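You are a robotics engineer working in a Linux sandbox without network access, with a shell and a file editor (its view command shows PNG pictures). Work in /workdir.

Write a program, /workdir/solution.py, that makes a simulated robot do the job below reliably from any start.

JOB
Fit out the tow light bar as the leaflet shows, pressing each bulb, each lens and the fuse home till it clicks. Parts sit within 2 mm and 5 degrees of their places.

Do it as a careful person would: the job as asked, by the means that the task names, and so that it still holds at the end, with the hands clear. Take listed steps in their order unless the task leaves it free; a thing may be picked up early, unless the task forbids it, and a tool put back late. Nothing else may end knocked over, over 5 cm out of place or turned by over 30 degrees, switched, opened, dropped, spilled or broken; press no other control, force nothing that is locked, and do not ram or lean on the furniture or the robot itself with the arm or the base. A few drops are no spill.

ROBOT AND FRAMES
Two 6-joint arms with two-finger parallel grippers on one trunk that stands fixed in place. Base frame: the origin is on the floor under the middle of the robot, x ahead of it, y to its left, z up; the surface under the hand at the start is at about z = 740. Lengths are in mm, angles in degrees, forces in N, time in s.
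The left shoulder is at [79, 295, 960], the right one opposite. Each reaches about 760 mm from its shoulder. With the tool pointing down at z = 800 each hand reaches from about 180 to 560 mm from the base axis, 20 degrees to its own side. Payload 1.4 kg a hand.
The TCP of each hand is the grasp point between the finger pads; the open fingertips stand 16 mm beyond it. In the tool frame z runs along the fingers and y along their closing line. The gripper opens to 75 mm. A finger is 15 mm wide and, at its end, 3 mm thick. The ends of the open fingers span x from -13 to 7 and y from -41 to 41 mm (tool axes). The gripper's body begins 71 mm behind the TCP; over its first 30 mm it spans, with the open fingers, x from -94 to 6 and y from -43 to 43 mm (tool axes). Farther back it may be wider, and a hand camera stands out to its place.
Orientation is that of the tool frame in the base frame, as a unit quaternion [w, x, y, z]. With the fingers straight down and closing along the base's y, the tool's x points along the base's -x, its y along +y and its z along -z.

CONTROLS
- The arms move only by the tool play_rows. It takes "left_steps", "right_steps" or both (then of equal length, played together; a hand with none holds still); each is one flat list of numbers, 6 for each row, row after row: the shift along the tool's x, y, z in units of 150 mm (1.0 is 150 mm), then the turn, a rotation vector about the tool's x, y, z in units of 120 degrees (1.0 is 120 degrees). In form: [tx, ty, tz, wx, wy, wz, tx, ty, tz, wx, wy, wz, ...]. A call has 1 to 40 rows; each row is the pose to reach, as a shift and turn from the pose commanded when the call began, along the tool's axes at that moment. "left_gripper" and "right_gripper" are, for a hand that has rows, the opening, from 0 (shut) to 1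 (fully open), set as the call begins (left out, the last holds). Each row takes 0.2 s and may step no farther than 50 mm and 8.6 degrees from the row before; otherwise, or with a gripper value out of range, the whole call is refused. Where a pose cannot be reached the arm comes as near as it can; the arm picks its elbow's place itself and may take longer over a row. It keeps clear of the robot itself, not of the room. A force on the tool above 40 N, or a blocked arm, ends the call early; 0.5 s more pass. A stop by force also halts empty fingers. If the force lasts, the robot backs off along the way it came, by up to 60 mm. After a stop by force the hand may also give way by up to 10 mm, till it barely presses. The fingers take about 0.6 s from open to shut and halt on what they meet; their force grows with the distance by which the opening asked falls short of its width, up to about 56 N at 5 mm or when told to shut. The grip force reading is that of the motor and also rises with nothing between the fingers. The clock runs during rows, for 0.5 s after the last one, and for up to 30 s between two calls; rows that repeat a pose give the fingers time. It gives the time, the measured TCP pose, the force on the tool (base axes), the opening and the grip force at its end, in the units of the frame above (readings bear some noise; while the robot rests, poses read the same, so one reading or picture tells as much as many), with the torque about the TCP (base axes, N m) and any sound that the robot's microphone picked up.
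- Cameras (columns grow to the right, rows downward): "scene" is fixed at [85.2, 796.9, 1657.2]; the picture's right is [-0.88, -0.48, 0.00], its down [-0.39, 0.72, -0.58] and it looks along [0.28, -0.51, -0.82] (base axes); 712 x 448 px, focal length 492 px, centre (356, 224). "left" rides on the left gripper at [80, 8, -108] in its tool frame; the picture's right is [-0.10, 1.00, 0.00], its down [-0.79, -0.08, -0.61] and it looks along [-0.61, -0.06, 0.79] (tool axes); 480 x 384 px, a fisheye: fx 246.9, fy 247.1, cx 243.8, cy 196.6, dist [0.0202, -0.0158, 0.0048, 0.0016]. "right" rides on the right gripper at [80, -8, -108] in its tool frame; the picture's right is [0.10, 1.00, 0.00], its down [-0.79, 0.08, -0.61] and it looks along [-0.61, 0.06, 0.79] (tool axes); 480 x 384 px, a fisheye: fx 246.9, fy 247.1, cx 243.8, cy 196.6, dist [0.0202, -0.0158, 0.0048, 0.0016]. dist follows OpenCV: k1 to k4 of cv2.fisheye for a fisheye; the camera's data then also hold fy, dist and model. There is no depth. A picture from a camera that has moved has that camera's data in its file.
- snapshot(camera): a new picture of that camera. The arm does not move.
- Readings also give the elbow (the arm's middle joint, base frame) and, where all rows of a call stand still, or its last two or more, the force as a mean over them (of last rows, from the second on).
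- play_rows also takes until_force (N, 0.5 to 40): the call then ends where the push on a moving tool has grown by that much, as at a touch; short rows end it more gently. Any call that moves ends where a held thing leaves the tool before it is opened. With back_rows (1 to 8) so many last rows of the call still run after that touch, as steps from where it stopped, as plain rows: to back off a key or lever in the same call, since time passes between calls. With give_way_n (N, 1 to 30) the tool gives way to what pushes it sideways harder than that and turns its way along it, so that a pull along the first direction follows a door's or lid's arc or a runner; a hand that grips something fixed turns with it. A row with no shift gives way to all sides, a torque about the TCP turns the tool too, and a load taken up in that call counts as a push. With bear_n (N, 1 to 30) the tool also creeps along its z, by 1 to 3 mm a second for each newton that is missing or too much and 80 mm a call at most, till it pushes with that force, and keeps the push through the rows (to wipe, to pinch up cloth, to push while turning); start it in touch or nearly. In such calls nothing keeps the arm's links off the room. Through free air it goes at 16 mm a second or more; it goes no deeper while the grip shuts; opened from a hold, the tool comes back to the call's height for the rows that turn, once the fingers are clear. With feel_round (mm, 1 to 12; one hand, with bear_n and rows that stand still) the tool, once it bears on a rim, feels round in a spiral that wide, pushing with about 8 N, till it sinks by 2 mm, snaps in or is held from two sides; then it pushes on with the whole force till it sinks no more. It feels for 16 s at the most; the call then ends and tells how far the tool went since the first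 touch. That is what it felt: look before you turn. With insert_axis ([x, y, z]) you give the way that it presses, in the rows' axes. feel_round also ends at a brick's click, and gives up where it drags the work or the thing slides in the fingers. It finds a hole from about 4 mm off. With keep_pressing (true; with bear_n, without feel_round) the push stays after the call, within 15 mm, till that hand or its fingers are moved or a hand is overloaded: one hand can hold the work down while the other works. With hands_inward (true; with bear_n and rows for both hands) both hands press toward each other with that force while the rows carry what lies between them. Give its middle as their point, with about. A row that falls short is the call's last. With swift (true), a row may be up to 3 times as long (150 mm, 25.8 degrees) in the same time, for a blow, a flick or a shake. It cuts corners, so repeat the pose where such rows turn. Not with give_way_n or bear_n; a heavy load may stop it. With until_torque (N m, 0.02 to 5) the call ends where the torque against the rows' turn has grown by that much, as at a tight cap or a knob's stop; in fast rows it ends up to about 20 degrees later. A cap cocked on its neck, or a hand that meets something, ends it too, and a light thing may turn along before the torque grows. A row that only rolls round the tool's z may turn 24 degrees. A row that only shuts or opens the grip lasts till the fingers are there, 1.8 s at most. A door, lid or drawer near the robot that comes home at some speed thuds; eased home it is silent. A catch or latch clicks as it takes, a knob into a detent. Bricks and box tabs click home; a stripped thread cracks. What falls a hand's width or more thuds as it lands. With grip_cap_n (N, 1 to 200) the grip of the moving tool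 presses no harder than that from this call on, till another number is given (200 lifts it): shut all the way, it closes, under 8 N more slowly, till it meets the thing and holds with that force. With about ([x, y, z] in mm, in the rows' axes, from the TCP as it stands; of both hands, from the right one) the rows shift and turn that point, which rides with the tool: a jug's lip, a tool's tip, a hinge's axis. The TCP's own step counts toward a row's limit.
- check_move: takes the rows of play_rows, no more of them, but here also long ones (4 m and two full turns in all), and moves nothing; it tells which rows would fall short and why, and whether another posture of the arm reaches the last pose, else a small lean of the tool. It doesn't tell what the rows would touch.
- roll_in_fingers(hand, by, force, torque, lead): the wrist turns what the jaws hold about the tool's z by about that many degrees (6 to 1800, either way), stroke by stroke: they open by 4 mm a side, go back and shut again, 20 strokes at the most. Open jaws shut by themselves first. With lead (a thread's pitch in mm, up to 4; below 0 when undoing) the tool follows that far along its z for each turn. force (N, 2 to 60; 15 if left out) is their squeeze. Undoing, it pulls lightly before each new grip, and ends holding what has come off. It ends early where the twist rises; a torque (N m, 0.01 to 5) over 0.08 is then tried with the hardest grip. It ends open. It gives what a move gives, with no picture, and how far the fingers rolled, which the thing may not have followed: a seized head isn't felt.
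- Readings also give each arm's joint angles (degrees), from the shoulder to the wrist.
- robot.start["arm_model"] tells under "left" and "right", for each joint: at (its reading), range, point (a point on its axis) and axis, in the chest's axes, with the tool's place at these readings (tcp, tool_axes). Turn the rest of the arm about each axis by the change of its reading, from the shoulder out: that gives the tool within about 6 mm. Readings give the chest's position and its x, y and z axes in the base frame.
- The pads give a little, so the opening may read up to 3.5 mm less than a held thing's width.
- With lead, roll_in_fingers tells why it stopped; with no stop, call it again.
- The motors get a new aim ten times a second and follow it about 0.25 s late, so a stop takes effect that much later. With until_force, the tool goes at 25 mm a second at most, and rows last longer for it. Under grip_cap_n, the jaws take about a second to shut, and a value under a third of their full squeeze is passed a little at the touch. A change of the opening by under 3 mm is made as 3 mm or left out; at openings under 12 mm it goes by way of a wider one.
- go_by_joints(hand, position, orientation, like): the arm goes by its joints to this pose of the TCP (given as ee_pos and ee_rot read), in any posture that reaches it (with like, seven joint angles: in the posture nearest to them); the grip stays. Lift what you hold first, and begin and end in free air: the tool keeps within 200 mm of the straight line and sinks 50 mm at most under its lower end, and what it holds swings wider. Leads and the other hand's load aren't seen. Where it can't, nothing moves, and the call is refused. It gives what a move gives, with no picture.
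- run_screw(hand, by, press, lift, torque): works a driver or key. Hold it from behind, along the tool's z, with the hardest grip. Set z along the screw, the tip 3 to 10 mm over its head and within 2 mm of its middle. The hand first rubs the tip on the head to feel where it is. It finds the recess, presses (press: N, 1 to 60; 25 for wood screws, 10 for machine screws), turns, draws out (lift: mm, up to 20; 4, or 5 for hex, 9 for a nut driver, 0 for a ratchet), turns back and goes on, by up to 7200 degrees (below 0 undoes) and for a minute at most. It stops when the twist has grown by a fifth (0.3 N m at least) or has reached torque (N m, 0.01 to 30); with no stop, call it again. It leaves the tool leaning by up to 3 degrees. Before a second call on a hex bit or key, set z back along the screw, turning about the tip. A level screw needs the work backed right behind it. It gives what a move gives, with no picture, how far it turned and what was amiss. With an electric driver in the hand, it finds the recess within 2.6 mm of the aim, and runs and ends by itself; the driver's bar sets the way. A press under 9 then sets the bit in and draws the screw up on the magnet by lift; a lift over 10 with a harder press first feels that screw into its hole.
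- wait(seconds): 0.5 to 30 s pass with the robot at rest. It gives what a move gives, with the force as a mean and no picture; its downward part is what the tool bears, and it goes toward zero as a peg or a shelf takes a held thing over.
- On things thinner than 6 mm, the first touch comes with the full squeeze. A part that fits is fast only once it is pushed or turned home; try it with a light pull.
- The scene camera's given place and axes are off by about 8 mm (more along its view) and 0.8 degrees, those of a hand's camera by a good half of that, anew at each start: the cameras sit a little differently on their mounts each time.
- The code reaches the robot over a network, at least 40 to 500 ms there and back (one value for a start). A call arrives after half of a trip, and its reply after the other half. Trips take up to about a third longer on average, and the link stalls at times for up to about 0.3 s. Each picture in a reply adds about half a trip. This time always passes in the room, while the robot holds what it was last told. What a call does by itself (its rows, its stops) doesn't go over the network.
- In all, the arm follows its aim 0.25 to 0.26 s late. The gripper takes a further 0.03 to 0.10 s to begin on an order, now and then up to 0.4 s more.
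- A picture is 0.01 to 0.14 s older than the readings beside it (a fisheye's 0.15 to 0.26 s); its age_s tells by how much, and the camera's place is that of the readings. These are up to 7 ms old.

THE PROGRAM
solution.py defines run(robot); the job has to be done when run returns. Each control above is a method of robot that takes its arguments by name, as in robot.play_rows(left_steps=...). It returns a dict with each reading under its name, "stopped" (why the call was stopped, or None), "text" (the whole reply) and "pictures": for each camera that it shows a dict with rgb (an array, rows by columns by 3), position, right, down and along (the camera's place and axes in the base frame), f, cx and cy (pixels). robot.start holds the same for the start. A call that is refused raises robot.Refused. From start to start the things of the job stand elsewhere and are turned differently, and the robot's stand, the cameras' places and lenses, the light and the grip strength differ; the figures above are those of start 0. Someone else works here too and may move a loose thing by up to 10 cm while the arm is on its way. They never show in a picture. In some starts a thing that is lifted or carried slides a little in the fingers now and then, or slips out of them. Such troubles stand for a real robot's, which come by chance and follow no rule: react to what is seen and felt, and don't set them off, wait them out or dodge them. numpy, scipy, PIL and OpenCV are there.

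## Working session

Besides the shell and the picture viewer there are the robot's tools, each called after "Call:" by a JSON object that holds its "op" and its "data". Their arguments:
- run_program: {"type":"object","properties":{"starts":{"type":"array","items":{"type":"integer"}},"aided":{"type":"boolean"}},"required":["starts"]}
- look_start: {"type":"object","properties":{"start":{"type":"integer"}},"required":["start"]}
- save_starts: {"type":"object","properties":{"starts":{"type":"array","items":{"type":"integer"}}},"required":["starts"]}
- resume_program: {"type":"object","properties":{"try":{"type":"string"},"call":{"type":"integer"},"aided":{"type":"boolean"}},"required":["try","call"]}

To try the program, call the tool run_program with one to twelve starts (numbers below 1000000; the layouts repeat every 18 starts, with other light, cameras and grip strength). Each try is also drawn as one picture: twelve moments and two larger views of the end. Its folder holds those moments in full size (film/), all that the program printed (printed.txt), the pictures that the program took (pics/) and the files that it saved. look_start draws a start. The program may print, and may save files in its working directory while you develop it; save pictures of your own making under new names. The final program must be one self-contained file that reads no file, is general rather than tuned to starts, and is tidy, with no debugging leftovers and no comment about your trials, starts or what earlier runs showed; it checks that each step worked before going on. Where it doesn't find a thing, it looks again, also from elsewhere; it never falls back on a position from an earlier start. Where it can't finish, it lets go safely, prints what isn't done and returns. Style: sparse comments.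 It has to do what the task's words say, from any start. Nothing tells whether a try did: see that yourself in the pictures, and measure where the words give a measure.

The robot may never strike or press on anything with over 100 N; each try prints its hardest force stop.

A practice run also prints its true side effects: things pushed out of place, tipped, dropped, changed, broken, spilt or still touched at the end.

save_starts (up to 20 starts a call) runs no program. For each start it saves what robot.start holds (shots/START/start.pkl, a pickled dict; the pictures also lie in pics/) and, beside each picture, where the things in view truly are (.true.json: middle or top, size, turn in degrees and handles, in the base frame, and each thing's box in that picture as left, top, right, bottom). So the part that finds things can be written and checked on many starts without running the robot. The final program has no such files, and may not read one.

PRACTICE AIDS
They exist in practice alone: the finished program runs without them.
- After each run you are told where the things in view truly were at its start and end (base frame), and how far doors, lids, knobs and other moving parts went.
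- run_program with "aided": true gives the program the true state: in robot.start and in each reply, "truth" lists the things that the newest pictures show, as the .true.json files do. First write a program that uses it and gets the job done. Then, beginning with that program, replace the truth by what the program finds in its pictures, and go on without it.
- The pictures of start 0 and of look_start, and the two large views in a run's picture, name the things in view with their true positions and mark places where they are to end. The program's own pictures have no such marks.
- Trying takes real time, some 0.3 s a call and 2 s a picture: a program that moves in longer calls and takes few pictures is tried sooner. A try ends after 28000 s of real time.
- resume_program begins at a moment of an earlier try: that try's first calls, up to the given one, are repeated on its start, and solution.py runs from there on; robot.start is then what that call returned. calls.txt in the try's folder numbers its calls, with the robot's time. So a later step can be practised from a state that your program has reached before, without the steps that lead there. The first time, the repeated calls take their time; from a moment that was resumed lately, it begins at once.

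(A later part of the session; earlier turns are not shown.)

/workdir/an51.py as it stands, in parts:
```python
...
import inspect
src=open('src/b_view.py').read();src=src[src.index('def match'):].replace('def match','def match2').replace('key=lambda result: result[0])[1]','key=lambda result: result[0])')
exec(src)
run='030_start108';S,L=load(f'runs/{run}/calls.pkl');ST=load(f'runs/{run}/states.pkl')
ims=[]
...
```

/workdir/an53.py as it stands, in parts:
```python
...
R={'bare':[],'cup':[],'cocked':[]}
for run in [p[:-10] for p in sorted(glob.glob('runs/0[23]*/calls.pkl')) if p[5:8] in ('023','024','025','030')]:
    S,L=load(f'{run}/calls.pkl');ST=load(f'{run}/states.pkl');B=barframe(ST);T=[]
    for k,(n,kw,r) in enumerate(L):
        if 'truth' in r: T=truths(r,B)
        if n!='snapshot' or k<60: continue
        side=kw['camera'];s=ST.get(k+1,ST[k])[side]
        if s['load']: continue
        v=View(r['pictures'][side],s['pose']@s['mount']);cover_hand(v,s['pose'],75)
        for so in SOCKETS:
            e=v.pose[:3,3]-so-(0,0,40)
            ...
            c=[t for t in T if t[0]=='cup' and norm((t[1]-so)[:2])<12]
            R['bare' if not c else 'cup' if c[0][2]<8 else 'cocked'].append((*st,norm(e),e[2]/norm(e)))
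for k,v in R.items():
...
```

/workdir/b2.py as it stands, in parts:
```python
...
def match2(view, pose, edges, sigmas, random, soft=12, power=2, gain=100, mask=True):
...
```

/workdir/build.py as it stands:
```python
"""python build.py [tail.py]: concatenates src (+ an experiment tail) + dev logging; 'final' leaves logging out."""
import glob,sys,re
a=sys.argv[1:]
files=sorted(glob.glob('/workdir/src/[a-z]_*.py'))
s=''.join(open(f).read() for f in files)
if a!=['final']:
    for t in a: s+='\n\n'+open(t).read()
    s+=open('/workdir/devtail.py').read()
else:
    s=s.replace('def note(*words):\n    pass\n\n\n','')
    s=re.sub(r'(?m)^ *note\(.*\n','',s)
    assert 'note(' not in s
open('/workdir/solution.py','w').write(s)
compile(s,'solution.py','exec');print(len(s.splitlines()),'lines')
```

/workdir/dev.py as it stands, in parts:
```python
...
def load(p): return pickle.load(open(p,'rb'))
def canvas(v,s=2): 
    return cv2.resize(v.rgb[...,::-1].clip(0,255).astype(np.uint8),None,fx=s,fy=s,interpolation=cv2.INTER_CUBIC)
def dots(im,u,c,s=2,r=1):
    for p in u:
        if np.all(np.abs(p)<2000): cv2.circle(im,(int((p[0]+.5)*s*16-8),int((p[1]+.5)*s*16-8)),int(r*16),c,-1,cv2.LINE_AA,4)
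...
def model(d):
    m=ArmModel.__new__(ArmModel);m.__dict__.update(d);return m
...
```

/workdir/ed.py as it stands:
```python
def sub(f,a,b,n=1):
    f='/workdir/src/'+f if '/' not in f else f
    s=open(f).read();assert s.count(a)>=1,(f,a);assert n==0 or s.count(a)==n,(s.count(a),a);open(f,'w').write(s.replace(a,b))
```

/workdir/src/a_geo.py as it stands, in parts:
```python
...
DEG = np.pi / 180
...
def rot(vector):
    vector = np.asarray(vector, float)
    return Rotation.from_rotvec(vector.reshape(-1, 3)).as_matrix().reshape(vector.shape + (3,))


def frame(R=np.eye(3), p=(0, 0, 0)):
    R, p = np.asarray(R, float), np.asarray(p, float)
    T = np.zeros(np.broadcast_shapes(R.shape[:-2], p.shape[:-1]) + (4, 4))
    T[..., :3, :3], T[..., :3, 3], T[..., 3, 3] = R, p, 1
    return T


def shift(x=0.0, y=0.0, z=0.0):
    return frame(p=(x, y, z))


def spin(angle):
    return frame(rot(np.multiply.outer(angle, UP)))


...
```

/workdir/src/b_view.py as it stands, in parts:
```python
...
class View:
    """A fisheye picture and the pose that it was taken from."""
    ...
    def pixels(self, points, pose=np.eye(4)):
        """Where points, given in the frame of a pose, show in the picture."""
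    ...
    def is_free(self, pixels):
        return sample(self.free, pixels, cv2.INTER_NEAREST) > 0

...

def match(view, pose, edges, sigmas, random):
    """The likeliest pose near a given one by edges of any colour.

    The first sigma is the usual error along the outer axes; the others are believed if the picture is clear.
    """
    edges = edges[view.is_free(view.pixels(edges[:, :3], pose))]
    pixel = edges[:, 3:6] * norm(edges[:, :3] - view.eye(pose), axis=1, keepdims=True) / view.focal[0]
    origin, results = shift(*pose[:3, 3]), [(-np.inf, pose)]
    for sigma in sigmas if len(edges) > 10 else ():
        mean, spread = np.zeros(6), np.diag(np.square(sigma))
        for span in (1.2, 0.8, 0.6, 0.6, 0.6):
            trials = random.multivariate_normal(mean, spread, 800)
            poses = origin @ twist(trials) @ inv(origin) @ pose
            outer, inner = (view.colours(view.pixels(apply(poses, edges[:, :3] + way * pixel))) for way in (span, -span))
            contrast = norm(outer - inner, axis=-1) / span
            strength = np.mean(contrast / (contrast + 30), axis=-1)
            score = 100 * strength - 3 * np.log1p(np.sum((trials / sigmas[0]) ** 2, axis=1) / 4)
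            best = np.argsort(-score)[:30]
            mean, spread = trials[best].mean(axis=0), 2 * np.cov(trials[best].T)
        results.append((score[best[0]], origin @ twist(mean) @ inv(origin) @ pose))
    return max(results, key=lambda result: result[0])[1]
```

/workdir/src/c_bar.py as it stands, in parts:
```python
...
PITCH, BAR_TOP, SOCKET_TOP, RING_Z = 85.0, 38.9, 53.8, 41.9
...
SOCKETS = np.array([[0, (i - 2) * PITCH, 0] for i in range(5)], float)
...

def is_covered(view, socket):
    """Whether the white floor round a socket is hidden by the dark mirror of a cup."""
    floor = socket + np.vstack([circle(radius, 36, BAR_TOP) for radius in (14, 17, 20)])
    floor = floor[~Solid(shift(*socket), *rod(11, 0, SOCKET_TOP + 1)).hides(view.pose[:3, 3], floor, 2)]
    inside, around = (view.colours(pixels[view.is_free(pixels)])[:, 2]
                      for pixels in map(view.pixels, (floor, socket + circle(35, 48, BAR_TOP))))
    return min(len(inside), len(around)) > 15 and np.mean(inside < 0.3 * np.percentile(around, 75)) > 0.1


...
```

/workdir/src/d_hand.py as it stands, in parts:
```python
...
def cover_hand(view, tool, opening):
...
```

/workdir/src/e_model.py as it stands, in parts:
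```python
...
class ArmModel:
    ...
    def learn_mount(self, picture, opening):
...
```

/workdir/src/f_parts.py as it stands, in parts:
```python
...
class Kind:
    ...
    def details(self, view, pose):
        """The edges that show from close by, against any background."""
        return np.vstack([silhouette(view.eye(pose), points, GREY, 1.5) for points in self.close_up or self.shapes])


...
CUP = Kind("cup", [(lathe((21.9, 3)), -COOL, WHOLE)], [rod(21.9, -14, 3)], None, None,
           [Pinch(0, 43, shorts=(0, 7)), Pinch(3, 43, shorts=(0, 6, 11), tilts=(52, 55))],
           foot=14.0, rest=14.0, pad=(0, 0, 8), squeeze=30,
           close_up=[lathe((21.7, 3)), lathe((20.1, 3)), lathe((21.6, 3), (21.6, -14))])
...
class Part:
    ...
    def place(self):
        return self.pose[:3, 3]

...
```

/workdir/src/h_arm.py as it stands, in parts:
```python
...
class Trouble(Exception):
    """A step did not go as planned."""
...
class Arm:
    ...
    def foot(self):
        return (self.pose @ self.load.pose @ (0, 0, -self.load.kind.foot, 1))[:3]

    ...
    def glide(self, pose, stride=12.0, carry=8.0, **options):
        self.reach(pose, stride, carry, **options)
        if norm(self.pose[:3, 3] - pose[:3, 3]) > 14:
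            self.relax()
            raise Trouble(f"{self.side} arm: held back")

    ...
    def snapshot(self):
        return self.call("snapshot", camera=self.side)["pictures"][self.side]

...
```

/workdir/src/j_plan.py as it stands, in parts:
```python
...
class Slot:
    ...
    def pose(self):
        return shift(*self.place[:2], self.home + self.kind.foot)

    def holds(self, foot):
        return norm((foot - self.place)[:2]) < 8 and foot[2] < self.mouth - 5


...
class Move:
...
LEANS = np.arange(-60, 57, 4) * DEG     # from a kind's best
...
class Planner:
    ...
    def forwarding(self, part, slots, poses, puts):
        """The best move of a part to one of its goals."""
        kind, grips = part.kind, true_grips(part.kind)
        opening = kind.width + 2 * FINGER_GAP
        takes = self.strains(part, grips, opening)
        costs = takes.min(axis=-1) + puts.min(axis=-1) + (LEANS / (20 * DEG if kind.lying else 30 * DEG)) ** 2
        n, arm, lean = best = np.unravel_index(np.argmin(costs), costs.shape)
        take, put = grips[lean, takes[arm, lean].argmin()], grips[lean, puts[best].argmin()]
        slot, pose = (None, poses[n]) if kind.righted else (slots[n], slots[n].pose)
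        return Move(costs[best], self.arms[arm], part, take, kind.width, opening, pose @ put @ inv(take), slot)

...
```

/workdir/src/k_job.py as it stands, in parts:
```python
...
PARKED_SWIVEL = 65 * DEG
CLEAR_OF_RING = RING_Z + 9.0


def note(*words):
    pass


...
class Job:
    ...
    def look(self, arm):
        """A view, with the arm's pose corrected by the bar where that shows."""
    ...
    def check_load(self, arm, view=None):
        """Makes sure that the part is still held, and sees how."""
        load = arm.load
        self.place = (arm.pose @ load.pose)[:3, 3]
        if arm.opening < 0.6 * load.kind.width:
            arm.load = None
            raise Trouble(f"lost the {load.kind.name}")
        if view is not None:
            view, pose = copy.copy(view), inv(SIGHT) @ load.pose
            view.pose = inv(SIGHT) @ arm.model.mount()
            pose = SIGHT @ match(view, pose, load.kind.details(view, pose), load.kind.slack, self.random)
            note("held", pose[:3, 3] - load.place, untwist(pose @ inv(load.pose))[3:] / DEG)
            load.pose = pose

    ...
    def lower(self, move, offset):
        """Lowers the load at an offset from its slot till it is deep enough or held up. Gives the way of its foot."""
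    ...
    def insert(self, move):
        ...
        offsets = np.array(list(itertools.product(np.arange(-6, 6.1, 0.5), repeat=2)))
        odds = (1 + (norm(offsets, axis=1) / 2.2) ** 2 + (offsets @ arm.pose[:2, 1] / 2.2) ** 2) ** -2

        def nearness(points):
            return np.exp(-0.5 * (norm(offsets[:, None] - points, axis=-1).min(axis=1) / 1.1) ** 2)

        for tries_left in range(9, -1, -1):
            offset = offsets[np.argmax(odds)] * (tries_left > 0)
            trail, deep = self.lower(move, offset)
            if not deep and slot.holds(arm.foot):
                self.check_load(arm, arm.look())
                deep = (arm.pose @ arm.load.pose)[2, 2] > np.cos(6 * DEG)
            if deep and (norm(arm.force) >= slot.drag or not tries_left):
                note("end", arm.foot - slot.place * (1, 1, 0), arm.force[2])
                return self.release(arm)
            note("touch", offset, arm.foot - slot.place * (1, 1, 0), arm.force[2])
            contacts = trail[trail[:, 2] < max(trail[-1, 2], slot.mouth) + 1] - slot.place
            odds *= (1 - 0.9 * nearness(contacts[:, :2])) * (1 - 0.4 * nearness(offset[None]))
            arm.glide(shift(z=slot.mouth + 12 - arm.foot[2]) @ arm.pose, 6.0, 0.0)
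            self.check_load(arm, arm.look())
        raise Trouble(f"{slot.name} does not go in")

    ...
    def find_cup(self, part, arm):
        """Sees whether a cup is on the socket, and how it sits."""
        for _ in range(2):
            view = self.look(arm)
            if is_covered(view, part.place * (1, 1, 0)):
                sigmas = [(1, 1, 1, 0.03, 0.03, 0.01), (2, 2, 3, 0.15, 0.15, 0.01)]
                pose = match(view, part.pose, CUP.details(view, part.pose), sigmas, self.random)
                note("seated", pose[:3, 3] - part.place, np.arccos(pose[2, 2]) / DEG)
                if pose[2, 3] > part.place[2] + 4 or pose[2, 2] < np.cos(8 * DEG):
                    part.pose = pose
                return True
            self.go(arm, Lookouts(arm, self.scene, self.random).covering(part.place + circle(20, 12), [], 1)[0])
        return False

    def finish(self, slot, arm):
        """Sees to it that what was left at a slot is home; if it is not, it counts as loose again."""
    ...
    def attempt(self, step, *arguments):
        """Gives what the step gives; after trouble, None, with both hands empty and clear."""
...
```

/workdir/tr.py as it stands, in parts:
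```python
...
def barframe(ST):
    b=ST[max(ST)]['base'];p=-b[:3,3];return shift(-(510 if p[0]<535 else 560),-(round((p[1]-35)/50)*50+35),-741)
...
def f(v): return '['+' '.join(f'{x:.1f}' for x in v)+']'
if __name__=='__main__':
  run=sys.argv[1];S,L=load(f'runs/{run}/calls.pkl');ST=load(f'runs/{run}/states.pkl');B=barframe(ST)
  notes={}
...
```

```bash
cd /workdir && python - <<'E'
s=open('an53.py').read()
s=s.replace("B=barframe(ST);T=[]","B=barframe(ST);T=[]\n    lg=[l.split() for l in open(f'{run}/log.txt') if l.strip()];first={}\n    for w in lg:\n        if w[1:3]==['MOVE','cup'] and w[-3]=='cup': first.setdefault(int(w[-2])-1,int(w[0]))\n    stop=min([int(w[0]) for w in lg if w[1]=='MOVE' and w[2]!='cup' and w[-2][-1]!=']']+[9999]);seated={int(w[0]) for w in lg if w[1]=='seated'}")
s=s.replace("k<60: continue","k<40 or k>stop: continue").replace("for so in SOCKETS:","for i,so in enumerate(SOCKETS):")
s=s.replace("            R['bare' if not c","            if not (k<first.get(i,9999) or (k+1 in seated and c and norm((s['pose'][:3,3]-so)[:2])<40) or (c and c[0][2]>8)): continue\n            R['bare' if not c")
open('an53.py','w').write(s)
E
python an53.py | tail -27
```

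```text
bare 503
[[0.    0.    0.    0.    0.    0.    0.221]
 [0.    0.    0.    0.    0.074 0.197 0.5  ]]
cup 60
[[0.29  0.293 0.313 0.427 0.565 0.735 0.85 ]
 [0.567 0.574 0.596 0.712 0.866 0.895 0.903]]
cocked 6
[[0.    0.001 0.004 0.056 0.166 0.183 0.188]
 [0.066 0.073 0.101 0.258 0.57  0.614 0.625]]
[[  0.132   0.5     0.688 159.991   0.752]
 [  0.221   0.426   0.729 161.493   0.768]
 [  0.123   0.354   0.786 259.259   0.852]
 [  0.057   0.34    0.    296.05    0.617]
 [  0.081   0.27    0.381 293.526   0.668]
 [  0.      0.197   0.    192.806   0.869]
 [  0.      0.194   0.476 293.567   0.667]
 [  0.      0.192   0.    195.426   0.861]
 [  0.      0.182   0.118 212.312   0.741]
 [  0.      0.179   0.    230.939   0.795]
 [  0.      0.172   0.042 264.713   0.754]
 [  0.      0.154   0.    215.421   0.76 ]]
[[  0.061   0.258   0.333 230.832   0.857]
 [  0.052   0.208   0.333 325.507   0.89 ]
 [  0.016   0.403   0.255 252.743   0.682]
 [  0.101   0.258   0.312 251.486   0.97 ]
 [  0.      0.066   0.25  305.517   0.771]
 [  0.188   0.625   0.75  253.526   0.949]]
```

```bash
cd /workdir && cat > an54.py <<'E'
from tr import *
from tr import f
src=open('src/b_view.py').read();src=src[src.index('def match'):].replace('def match','def match2').replace('key=lambda result: result[0])[1]','key=lambda result: result[0])')
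exec(src)
def cases(run,ks=None):
    S,L=load(f'runs/{run}/calls.pkl');ST=load(f'runs/{run}/states.pkl')
    for k,(n,kw,r) in enumerate(L):
        if n!='snapshot' or k+1 not in ks: continue
        side=kw['camera'];s=ST.get(k+1,ST[k])[side]
        v=View(r['pictures'][side],s['pose']@s['mount']);cover_hand(v,s['pose'],75)
        yield k+1,v
so=SOCKETS[4];P=shift(*so[:2],BAR_TOP+14);ims=[]
def test(k,v,P):
    if not v.is_free(v.pixels(P[None,:3,3]))[0] or norm(v.pose[:3,3]-P[:3,3])>330: return
    rnd=np.random.default_rng(0);out=[]
    out.append(match2(v,P,CUP.details(v,P),[(1, 1, 1, 0.03, 0.03, 0.01), (2, 2, 3, 0.15, 0.15, 0.01)],rnd))
    for a in range(0,360,60):
        p=P@spin(a*DEG)@shift(6,0,8)@frame(rot([0,25*DEG,0]))
        out.append(match2(v,p,CUP.details(v,p),[(2.5,2.5,2,.15,.15,.01)],rnd))
    b=max(out[1:],key=lambda o:o[0])
    print(k,*[(round(float(sc),1),f((Q-P)[:3,3]),round(float(np.arccos(Q[2,2])/DEG))) for sc,Q in (out[0],b)])
    im=canvas(v,3);u=(v.pixels(P[None,:3,3])[0]*3).astype(int)
    dots(im,v.pixels(CUP.details(v,b[1])[:,:3],b[1]),(0,0,255),3);im=cv2.copyMakeBorder(im,150,150,150,150,0);ims.append(im[u[1]:u[1]+300,u[0]:u[0]+300])
for k,v in cases('030_start108',range(99,150)): test(k,v,P)
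print()
for run,k in (('030_start36',118),('030_start54',174),('030_start72',105),('030_start90',106),('030_start126',99)):
    for k,v in cases(run,[k]): test(k,v,P)
ims+=[ims[0]*0]*(-len(ims)%5)
cv2.imwrite('v54.png',np.vstack([np.hstack(ims[i:i+5]) for i in range(0,len(ims),5)]))
E
python an54.py
```

```text
99 (43.5, '[-0.6 0.3 1.3]', 9) (55.1, '[10.2 -3.4 10.7]', 24)
101 (50.6, '[-3.1 -2.8 0.4]', 3) (64.1, '[8.6 0.3 7.8]', 33)
104 (53.6, '[3.3 -0.9 3.1]', 2) (65.0, '[8.4 -0.1 8.5]', 32)
106 (50.9, '[-7.5 2.5 -1.2]', 9) (62.1, '[7.7 0.2 8.7]', 33)
109 (55.9, '[3.8 -0.2 2.0]', 1) (66.1, '[8.1 -0.2 7.7]', 35)
115 (49.8, '[0.0 -0.5 -0.1]', 0) (56.8, '[-15.1 -5.3 4.5]', 32)

118 (75.0, '[-0.2 0.3 -0.1]', 0) (68.4, '[-4.4 0.2 4.9]', 2)
174 (72.5, '[-0.5 0.9 -0.2]', 0) (66.8, '[-5.0 0.7 5.9]', 4)
105 (56.4, '[0.0 0.3 0.5]', 2) (55.3, '[3.7 1.0 3.6]', 18)
106 (66.1, '[-0.2 0.7 0.2]', 1) (65.4, '[6.3 -0.7 5.6]', 26)
99 (64.4, '[-0.5 0.0 -0.0]', 1) (59.8, '[6.3 -3.7 5.1]', 26)
```

View /workdir/v54.png

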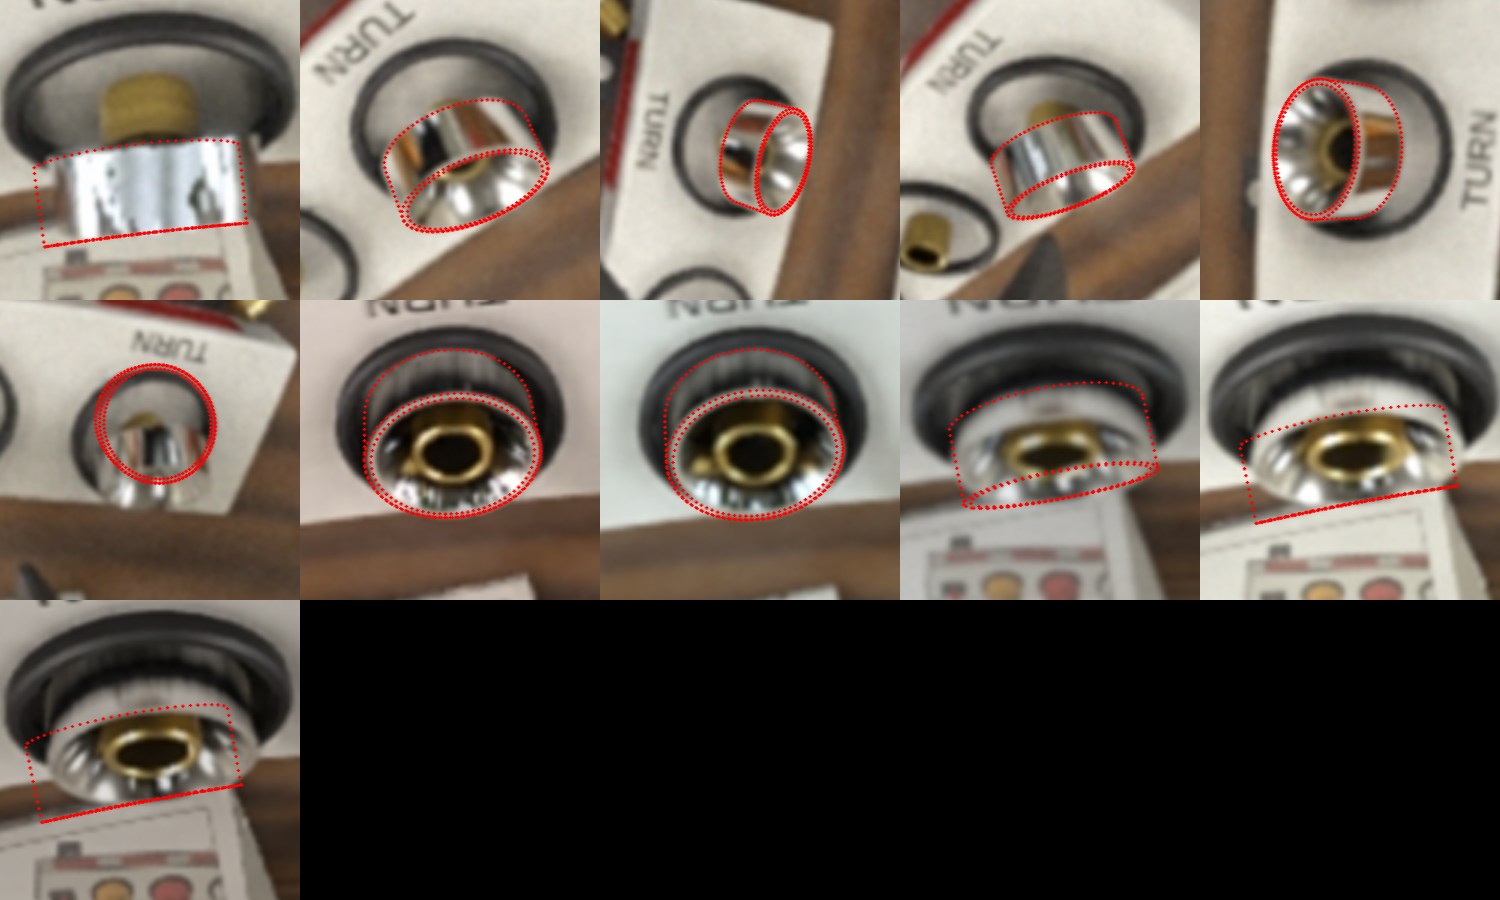

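```bash
cd /workdir && cat > an55.py <<'E'
exec(open('an54.py').read().split('so=SOCKETS')[0])
D=[]
for p in sorted(glob.glob('runs/02[23]_*/log.txt')):
    run=p.split('/')[1];ks={};slot=None
    for w in map(str.split,open(p)):
        if w[1:3]==['MOVE','cup'] and w[-3]=='cup': slot=int(w[-2])-1
        if w[1:2]==['seated']: ks[int(w[0])]=slot
    if not ks: continue
    for k,v in cases(run,ks):
        P=shift(*SOCKETS[ks[k]][:2],BAR_TOP+14);rnd=np.random.default_rng(0)
        a=match2(v,P,CUP.details(v,P),[(1, 1, 1, 0.03, 0.03, 0.01)],rnd)[0]
        ps=[P@spin(t*DEG)@shift(6,0,8)@frame(rot([0,25*DEG,0])) for t in range(0,360,60)]
        b=max(match2(v,q,CUP.details(v,q),[(2.5,2.5,2,.15,.15,.01)],rnd)[0] for q in ps)
        D.append((b-a,a))
D=np.array(D);print(len(D),np.sort(D[:,0])[-8:],np.percentile(D[:,1],[0,5,50]))
E
time python an55.py
```

```text
60 [-2.3 -2.2 -1.9 -1.9 -1.8 -1.7 -0.1  0.3] [56.3 62.2 71.2]
real	1m20.815s
user	1m17.341s
sys	0m10.222s
```

```bash
cd /workdir && python - <<'E'
from ed import sub
sub('b_view.py','''    """The likeliest pose near a given one by edges of any colour.
''','''    """A score, and the likeliest pose near a given one by edges of any colour.
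''')
sub('b_view.py','''key=lambda result: result[0])[1]''','''key=lambda result: result[0])''')
sub('c_bar.py','''def is_covered(view, socket):
    """Whether the white floor round a socket is hidden by the dark mirror of a cup."""
''','''def dark_share(view, socket, level):
    """How much of the white floor round a socket is hidden by the dark mirror of a cup."""
''')
sub('c_bar.py','''    return min(len(inside), len(around)) > 15 and np.mean(inside < 0.3 * np.percentile(around, 75)) > 0.1
''','''    return np.mean(inside < level * np.percentile(around, 75)) if min(len(inside), len(around)) > 15 else 0.0
''')
sub('k_job.py','''load.kind.slack, self.random)
''','''load.kind.slack, self.random)[1]
''')
sub('k_job.py','''        for _ in range(2):
            view = self.look(arm)
            if is_covered(view, part.place * (1, 1, 0)):
                sigmas = [(1, 1, 1, 0.03, 0.03, 0.01), (2, 2, 3, 0.15, 0.15, 0.01)]
                pose = match(view, part.pose, CUP.details(view, part.pose), sigmas, self.random)
                note("seated", pose[:3, 3] - part.place, np.arccos(pose[2, 2]) / DEG)
                if pose[2, 3] > part.place[2] + 4 or pose[2, 2] < np.cos(8 * DEG):
                    part.pose = pose
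                return True
''','''        socket, sigmas = part.place * (1, 1, 0), [(1, 1, 1, 0.03, 0.03, 0.01), (2.5, 2.5, 2.5, 0.15, 0.15, 0.01)]
        cocked = part.pose @ spin(np.arange(0, 360, 60) * DEG) @ shift(6, 0, 8) @ frame(rot([0, 25 * DEG, 0]))
        for _ in range(2):
            view = self.look(arm)
            score, pose = match(view, part.pose, CUP.details(view, part.pose), sigmas, self.random)
            rival, tipped = max((match(view, guess, CUP.details(view, guess), sigmas[1:], self.random) for guess in cocked),
                                key=lambda result: result[0])
            note("seated", pose[:3, 3] - part.place, rival - score, dark_share(view, socket, 0.5), np.arccos(pose[2, 2]) / DEG)
            if rival > score + 5 and dark_share(view, socket, 0.5) > 0.2:
                part.pose = tipped
                return True
            if dark_share(view, socket, 0.3) > 0.1:
                if pose[2, 3] > part.place[2] + 4 or pose[2, 2] < np.cos(8 * DEG):
                    part.pose = pose
                return True
''')
sub('k_job.py','''            trail, deep = self.lower(move, offset)
            if not deep and slot.holds(arm.foot):
                self.check_load(arm, arm.look())
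                deep = (arm.pose @ arm.load.pose)[2, 2] > np.cos(6 * DEG)
''','''            held, (trail, deep) = arm.load.place, self.lower(move, offset)
            if slot.holds(arm.foot) and (slot.kind is CUP or not deep):
                self.check_load(arm, arm.look())
                deep = norm(arm.load.place - held) < SLIPPED and (arm.pose @ arm.load.pose)[2, 2] > np.cos(6 * DEG)
''')
sub('k_job.py','''            arm.glide(shift(z=slot.mouth + 12 - arm.foot[2]) @ arm.pose, 6.0, 0.0)
            self.check_load(arm, arm.look())
''','''            arm.glide(shift(z=slot.mouth + 12 - trail[-1, 2]) @ arm.pose, 6.0, 0.0)
            self.check_load(arm, arm.look())
            if norm(arm.load.place - held) > SLIPPED:
                raise Trouble(f"the {slot.kind.name} has turned or slipped in the fingers")
''')
sub('k_job.py','''CLEAR_OF_RING = RING_Z + 9.0
''','''CLEAR_OF_RING = RING_Z + 9.0
SLIPPED = 3.5
''')
sub('j_plan.py','''(LEANS / (20 * DEG if kind.lying else 30 * DEG)) ** 2''','''(LEANS / (20 * DEG)) ** 2''')
E
grep -n "is_covered" src/*.py
cat > x11.py <<'E'
# experiment (resumed): a cup sits cocked on socket 5
_begin = Job.begin
def begin(self):
    for arm in self.arms:
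        arm.model.learn_mount(arm.snapshot(), arm.opening)
        arm.robot.start.setdefault("pictures", {})[arm.side] = arm.snapshot()
    _begin(self)
    self.steps = [self.steps[0][4:]]
    self.planner.rescuing = lambda steps: Move(np.inf)
    note("FIN", self.finish(self.steps[0][0], self.arms[0]))
    return True
Job.begin = begin
E
sed -n 1,30p src/e_model.py; python build.py x11.py; grep -n "" runs/030_start108/calls.txt | sed -n 96,102p | cut -c1-150
```

```text
# ------------------------------------------------------------- calibration

def read_pose(reading, side):
    w, x, y, z = reading[side + "_ee_rot"]
    return frame(Rotation.from_quat([x, y, z, w]).as_matrix(), reading[side + "_ee_pos"])


def gravity_torques(pose, points, axes):
    centres = [(points[..., 1, :] + points[..., 2, :]) / 2, (points[..., 2, :] + points[..., 3, :]) / 2,
               points[..., 4, :], pose[..., :3, 3] - 110 * pose[..., :3, 2] - 40 * pose[..., :3, 0]]
    torques = 0
    for centre, mass, joints in zip(centres, (1.2, 1.0, 0.4, 0.8), (2, 3, 4, 6)):
        moment = np.cross(centre[..., None, :] - points, -0.00981 * mass * UP)
        torques = torques + dot(axes, moment) * (np.arange(6) < joints)
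    return torques


class ArmModel:
    """Where tool and camera truly are for given joint readings, learnt from sightings of the bar."""

    # Twist of the base, joint offsets, sag per N m, twist of the camera's mount about the TCP.
    SIGMA = np.r_[200, 400, 10, 0.015, 0.015, 0.15, 0, [0.04] * 5, 0, 0.002, 0.002, 0.005, 0.005, 0,
                  0.4, 0.4, 0.5, 0.008, 0.008, 0.008]
    PLAY = 0.12 * DEG

    def __init__(self, start, side):
        joints = np.array(start["arm_model"][side]["point"]) + start["chest position"]
        self.base = shift(joints[0, 0], joints[0, 1], joints[1, 2])
1941 lines
96:96 216.8 s play_rows
97:97 218.5 s play_rows
98:98 220.3 s play_rows
99:99 220.6 s snapshot
100:100 224.0 s play_rows
101:101 224.3 s snapshot
102:102 227.6 s play_rows
```

Call:
{"op": "resume_program", "data": {"try": "030_start108", "call": 100, "aided": true}}

```text
start 108: the program ran to its end; ended at 224 s after 0 calls; force stops 0; side effects: none; picture: runs/031_start108/film.png
truly, at the start (base frame, mm): reflector cup middle [312.0, 411.0, 748.0], turned 3.0 degrees; reflector cup middle [544.0, 541.0, 748.0], turned 148.0 degrees; reflector cup middle [641.0, -21.0, 748.0], turned -170.0 degrees; reflector cup middle [731.0, 508.0, 748.0], turned 50.0 degrees; reflector cup middle [675.0, -232.0, 748.0], turned 155.0 degrees; push-in bulb middle [497.0, 237.0, 751.0], turned 118.0 degrees; amber beehive lens middle [506.0, -215.0, 768.0], turned -60.0 degrees; push-in bulb middle [491.0, 407.0, 754.0], turned 76.0 degrees; red beehive lens middle [314.0, 627.0, 768.0], turned 15.0 degrees; push-in bulb middle [482.0, 36.0, 751.0], turned 126.0 degrees; white beehive lens middle [608.0, -320.0, 768.0], turned 53.0 degrees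; push-in bulb middle [259.0, 33.0, 751.0], turned -168.0 degrees; red beehive lens middle [234.0, -112.0, 768.0], turned 120.0 degrees; push-in bulb middle [494.0, 116.0, 751.0], turned 76.0 degrees; amber beehive lens middle [343.0, 235.0, 768.0], turned -100.0 degrees; green fuse middle [349.0, 10.0, 744.0], turned 22.0 degrees
truly, at the end (base frame, mm): reflector cup middle [312.0, 411.0, 748.0], turned 3.0 degrees; reflector cup middle [544.0, 541.0, 748.0], turned 148.0 degrees; reflector cup middle [641.0, -21.0, 748.0], turned -170.0 degrees; reflector cup middle [565.0, 355.0, 798.0], turned 50.0 degrees; reflector cup middle [675.0, -232.0, 748.0], turned 155.0 degrees; push-in bulb middle [497.0, 237.0, 751.0], turned 118.0 degrees; amber beehive lens middle [506.0, -215.0, 768.0], turned -60.0 degrees; push-in bulb middle [491.0, 407.0, 754.0], turned 76.0 degrees; red beehive lens middle [314.0, 627.0, 768.0], turned 15.0 degrees; push-in bulb middle [482.0, 36.0, 751.0], turned 126.0 degrees; white beehive lens middle [608.0, -320.0, 768.0], turned 53.0 degrees; push-in bulb middle [259.0, 33.0, 751.0], turned -168.0 degrees; red beehive lens middle [234.0, -112.0, 768.0], turned 120.0 degrees; push-in bulb middle [494.0, 116.0, 751.0], turned 76.0 degrees; amber beehive lens middle [343.0, 235.0, 768.0], turned -100.0 degrees; green fuse middle [349.0, 10.0, 744.0], turned 22.0 degrees
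Traceback (most recent call last):
  File "solution.py", line 1932, in run
    _run(robot)
    ~~~~^^^^^^^
  File "solution.py", line 1867, in run
    job = Job(robot)
  File "solution.py", line 1924, in init
    _init(self, robot); JOBS.append(self)
    ~~~~~^^^^^^^^^^^^^
  File "solution.py", line 1419, in __init__
    self.arms = [Arm(robot, "left"), Arm(robot, "right")]
                 ~~~^^^^^^^^^^^^^^^
  File "solution.py", line 970, in __init__
    self.model = ArmModel(robot.start, side)
                 ~~~~~~~~^^^^^^^^^^^^^^^^^^^
  File "solution.py", line 476, in __init__
    picture = start["pictures"][side]
              ~~~~~~~~~~~~~~~~~^^^^^^
KeyError: 'left'
```

```bash
cd /workdir && cat > x11.py <<'E'
# experiment (resumed): a cup sits cocked on socket 5
_init0 = Job.__init__
def init0(self, robot):
    robot.start["pictures"] = {side: robot.robot.snapshot(camera=side)["pictures"][side] for side in ("left", "right")}
    _init0(self, robot)
Job.__init__ = init0
_begin = Job.begin
def begin(self):
    _begin(self)
    self.steps = [self.steps[0][4:]]
    self.planner.rescuing = lambda steps: Move(np.inf)
    note("FIN", self.finish(self.steps[0][0], self.arms[0]))
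    return True
Job.begin = begin
E
python build.py x11.py
```

```text
1943 lines
```

Call:
{"op": "resume_program", "data": {"try": "030_start108", "call": 100, "aided": true}}

```text
start 108: the program ran to its end; ended at 666 s after 207 calls; force stops 0; side effects: none; picture: runs/032_start108/film.png
truly, at the start (base frame, mm): reflector cup middle [312.0, 411.0, 748.0], turned 3.0 degrees; reflector cup middle [544.0, 541.0, 748.0], turned 148.0 degrees; reflector cup middle [641.0, -21.0, 748.0], turned -170.0 degrees; reflector cup middle [731.0, 508.0, 748.0], turned 50.0 degrees; reflector cup middle [675.0, -232.0, 748.0], turned 155.0 degrees; push-in bulb middle [497.0, 237.0, 751.0], turned 118.0 degrees; amber beehive lens middle [506.0, -215.0, 768.0], turned -60.0 degrees; push-in bulb middle [491.0, 407.0, 754.0], turned 76.0 degrees; red beehive lens middle [314.0, 627.0, 768.0], turned 15.0 degrees; push-in bulb middle [482.0, 36.0, 751.0], turned 126.0 degrees; white beehive lens middle [608.0, -320.0, 768.0], turned 53.0 degrees; push-in bulb middle [259.0, 33.0, 751.0], turned -168.0 degrees; red beehive lens middle [234.0, -112.0, 768.0], turned 120.0 degrees; push-in bulb middle [494.0, 116.0, 751.0], turned 76.0 degrees; amber beehive lens middle [343.0, 235.0, 768.0], turned -100.0 degrees; green fuse middle [349.0, 10.0, 744.0], turned 22.0 degrees
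truly, at the end (base frame, mm): reflector cup middle [312.0, 411.0, 748.0], turned 3.0 degrees; reflector cup middle [544.0, 541.0, 748.0], turned 148.0 degrees; reflector cup middle [641.0, -21.0, 748.0], turned -170.0 degrees; reflector cup middle [560.0, 355.0, 788.0], turned 16.0 degrees; reflector cup middle [675.0, -232.0, 748.0], turned 155.0 degrees; push-in bulb middle [497.0, 237.0, 751.0], turned 118.0 degrees; amber beehive lens middle [506.0, -215.0, 768.0], turned -60.0 degrees; push-in bulb middle [491.0, 407.0, 754.0], turned 76.0 degrees; red beehive lens middle [314.0, 627.0, 768.0], turned 15.0 degrees; push-in bulb middle [482.0, 36.0, 751.0], turned 126.0 degrees; white beehive lens middle [608.0, -320.0, 768.0], turned 53.0 degrees; push-in bulb middle [259.0, 33.0, 751.0], turned -168.0 degrees; red beehive lens middle [234.0, -112.0, 768.0], turned 120.0 degrees; push-in bulb middle [494.0, 116.0, 751.0], turned 76.0 degrees; amber beehive lens middle [343.0, 235.0, 768.0], turned -100.0 degrees; green fuse middle [349.0, 10.0, 744.0], turned 22.0 degrees
All parts are fitted.
```

```bash
cd /workdir && grep -E "MOVE|TROUBLE|FIN|seated|held|width|touch| at |end" runs/032_start108/log.txt | cut -c1-160
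```

```text
111 seated [-0.2 6.6 -2.1] 11.12 0.86 5.52
112 seated [0.0 0.0 0.0] nan 0.72 25.18
115 seated [-4.5 -3.6 -1.0] 9.82 0.30 27.78
115 TROUBLE cup 5 is not home
122 FIN False
122 MOVE cup [-4.1 155.7 65.6] left 21.31 cup 5 32.00
128 at [0.2 -0.2 -0.1]
129 width 11.80
129 TROUBLE the cup is not between the fingers as it should be
135 seated [7.5 -2.6 3.3] 15.39 0.39 8.71
136 seated [-0.0 -0.2 0.1] -9.24 0.44 35.10
136 TROUBLE cup 5 is not home
152 MOVE cup [10.7 165.6 63.4] left 33.36 cup 5 60.00
157 at [0.1 -0.2 1.2]
158 width 41.10
161 held [-0.1 -0.2 -1.0] [0.1 -6.0 -0.2]
165 held [0.3 -0.1 -0.5] [-0.2 -0.2 0.2]
169 touch [0.0 0.0] [-0.8 -0.1 52.6] 2.70
171 held [0.2 0.0 -0.0] [0.1 0.0 -0.1]
179 touch [1.0 -0.5] [2.7 -0.9 54.4] 2.70
181 held [-0.1 -0.1 0.0] [0.1 0.0 -0.1]
189 touch [0.5 -0.5] [2.5 -1.1 54.3] 3.60
191 held [-0.0 -0.1 0.1] [0.1 -0.1 -0.1]
199 held [-0.3 0.0 0.1] [-0.0 0.2 -0.1]
199 end [-1.7 0.7 45.0] -0.10
204 seated [0.6 0.1 0.4] 0.66 0.87 0.43
```

```bash
cd /workdir && python - <<'E'
from ed import sub
sub('k_job.py','''        for _ in range(2):
            there = self.attempt(''','''        for _ in range(2):
            part.pose = slot.pose
            there = self.attempt(''')
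E
cp -r src bak/src10; python build.py
```

```text
1928 lines
```

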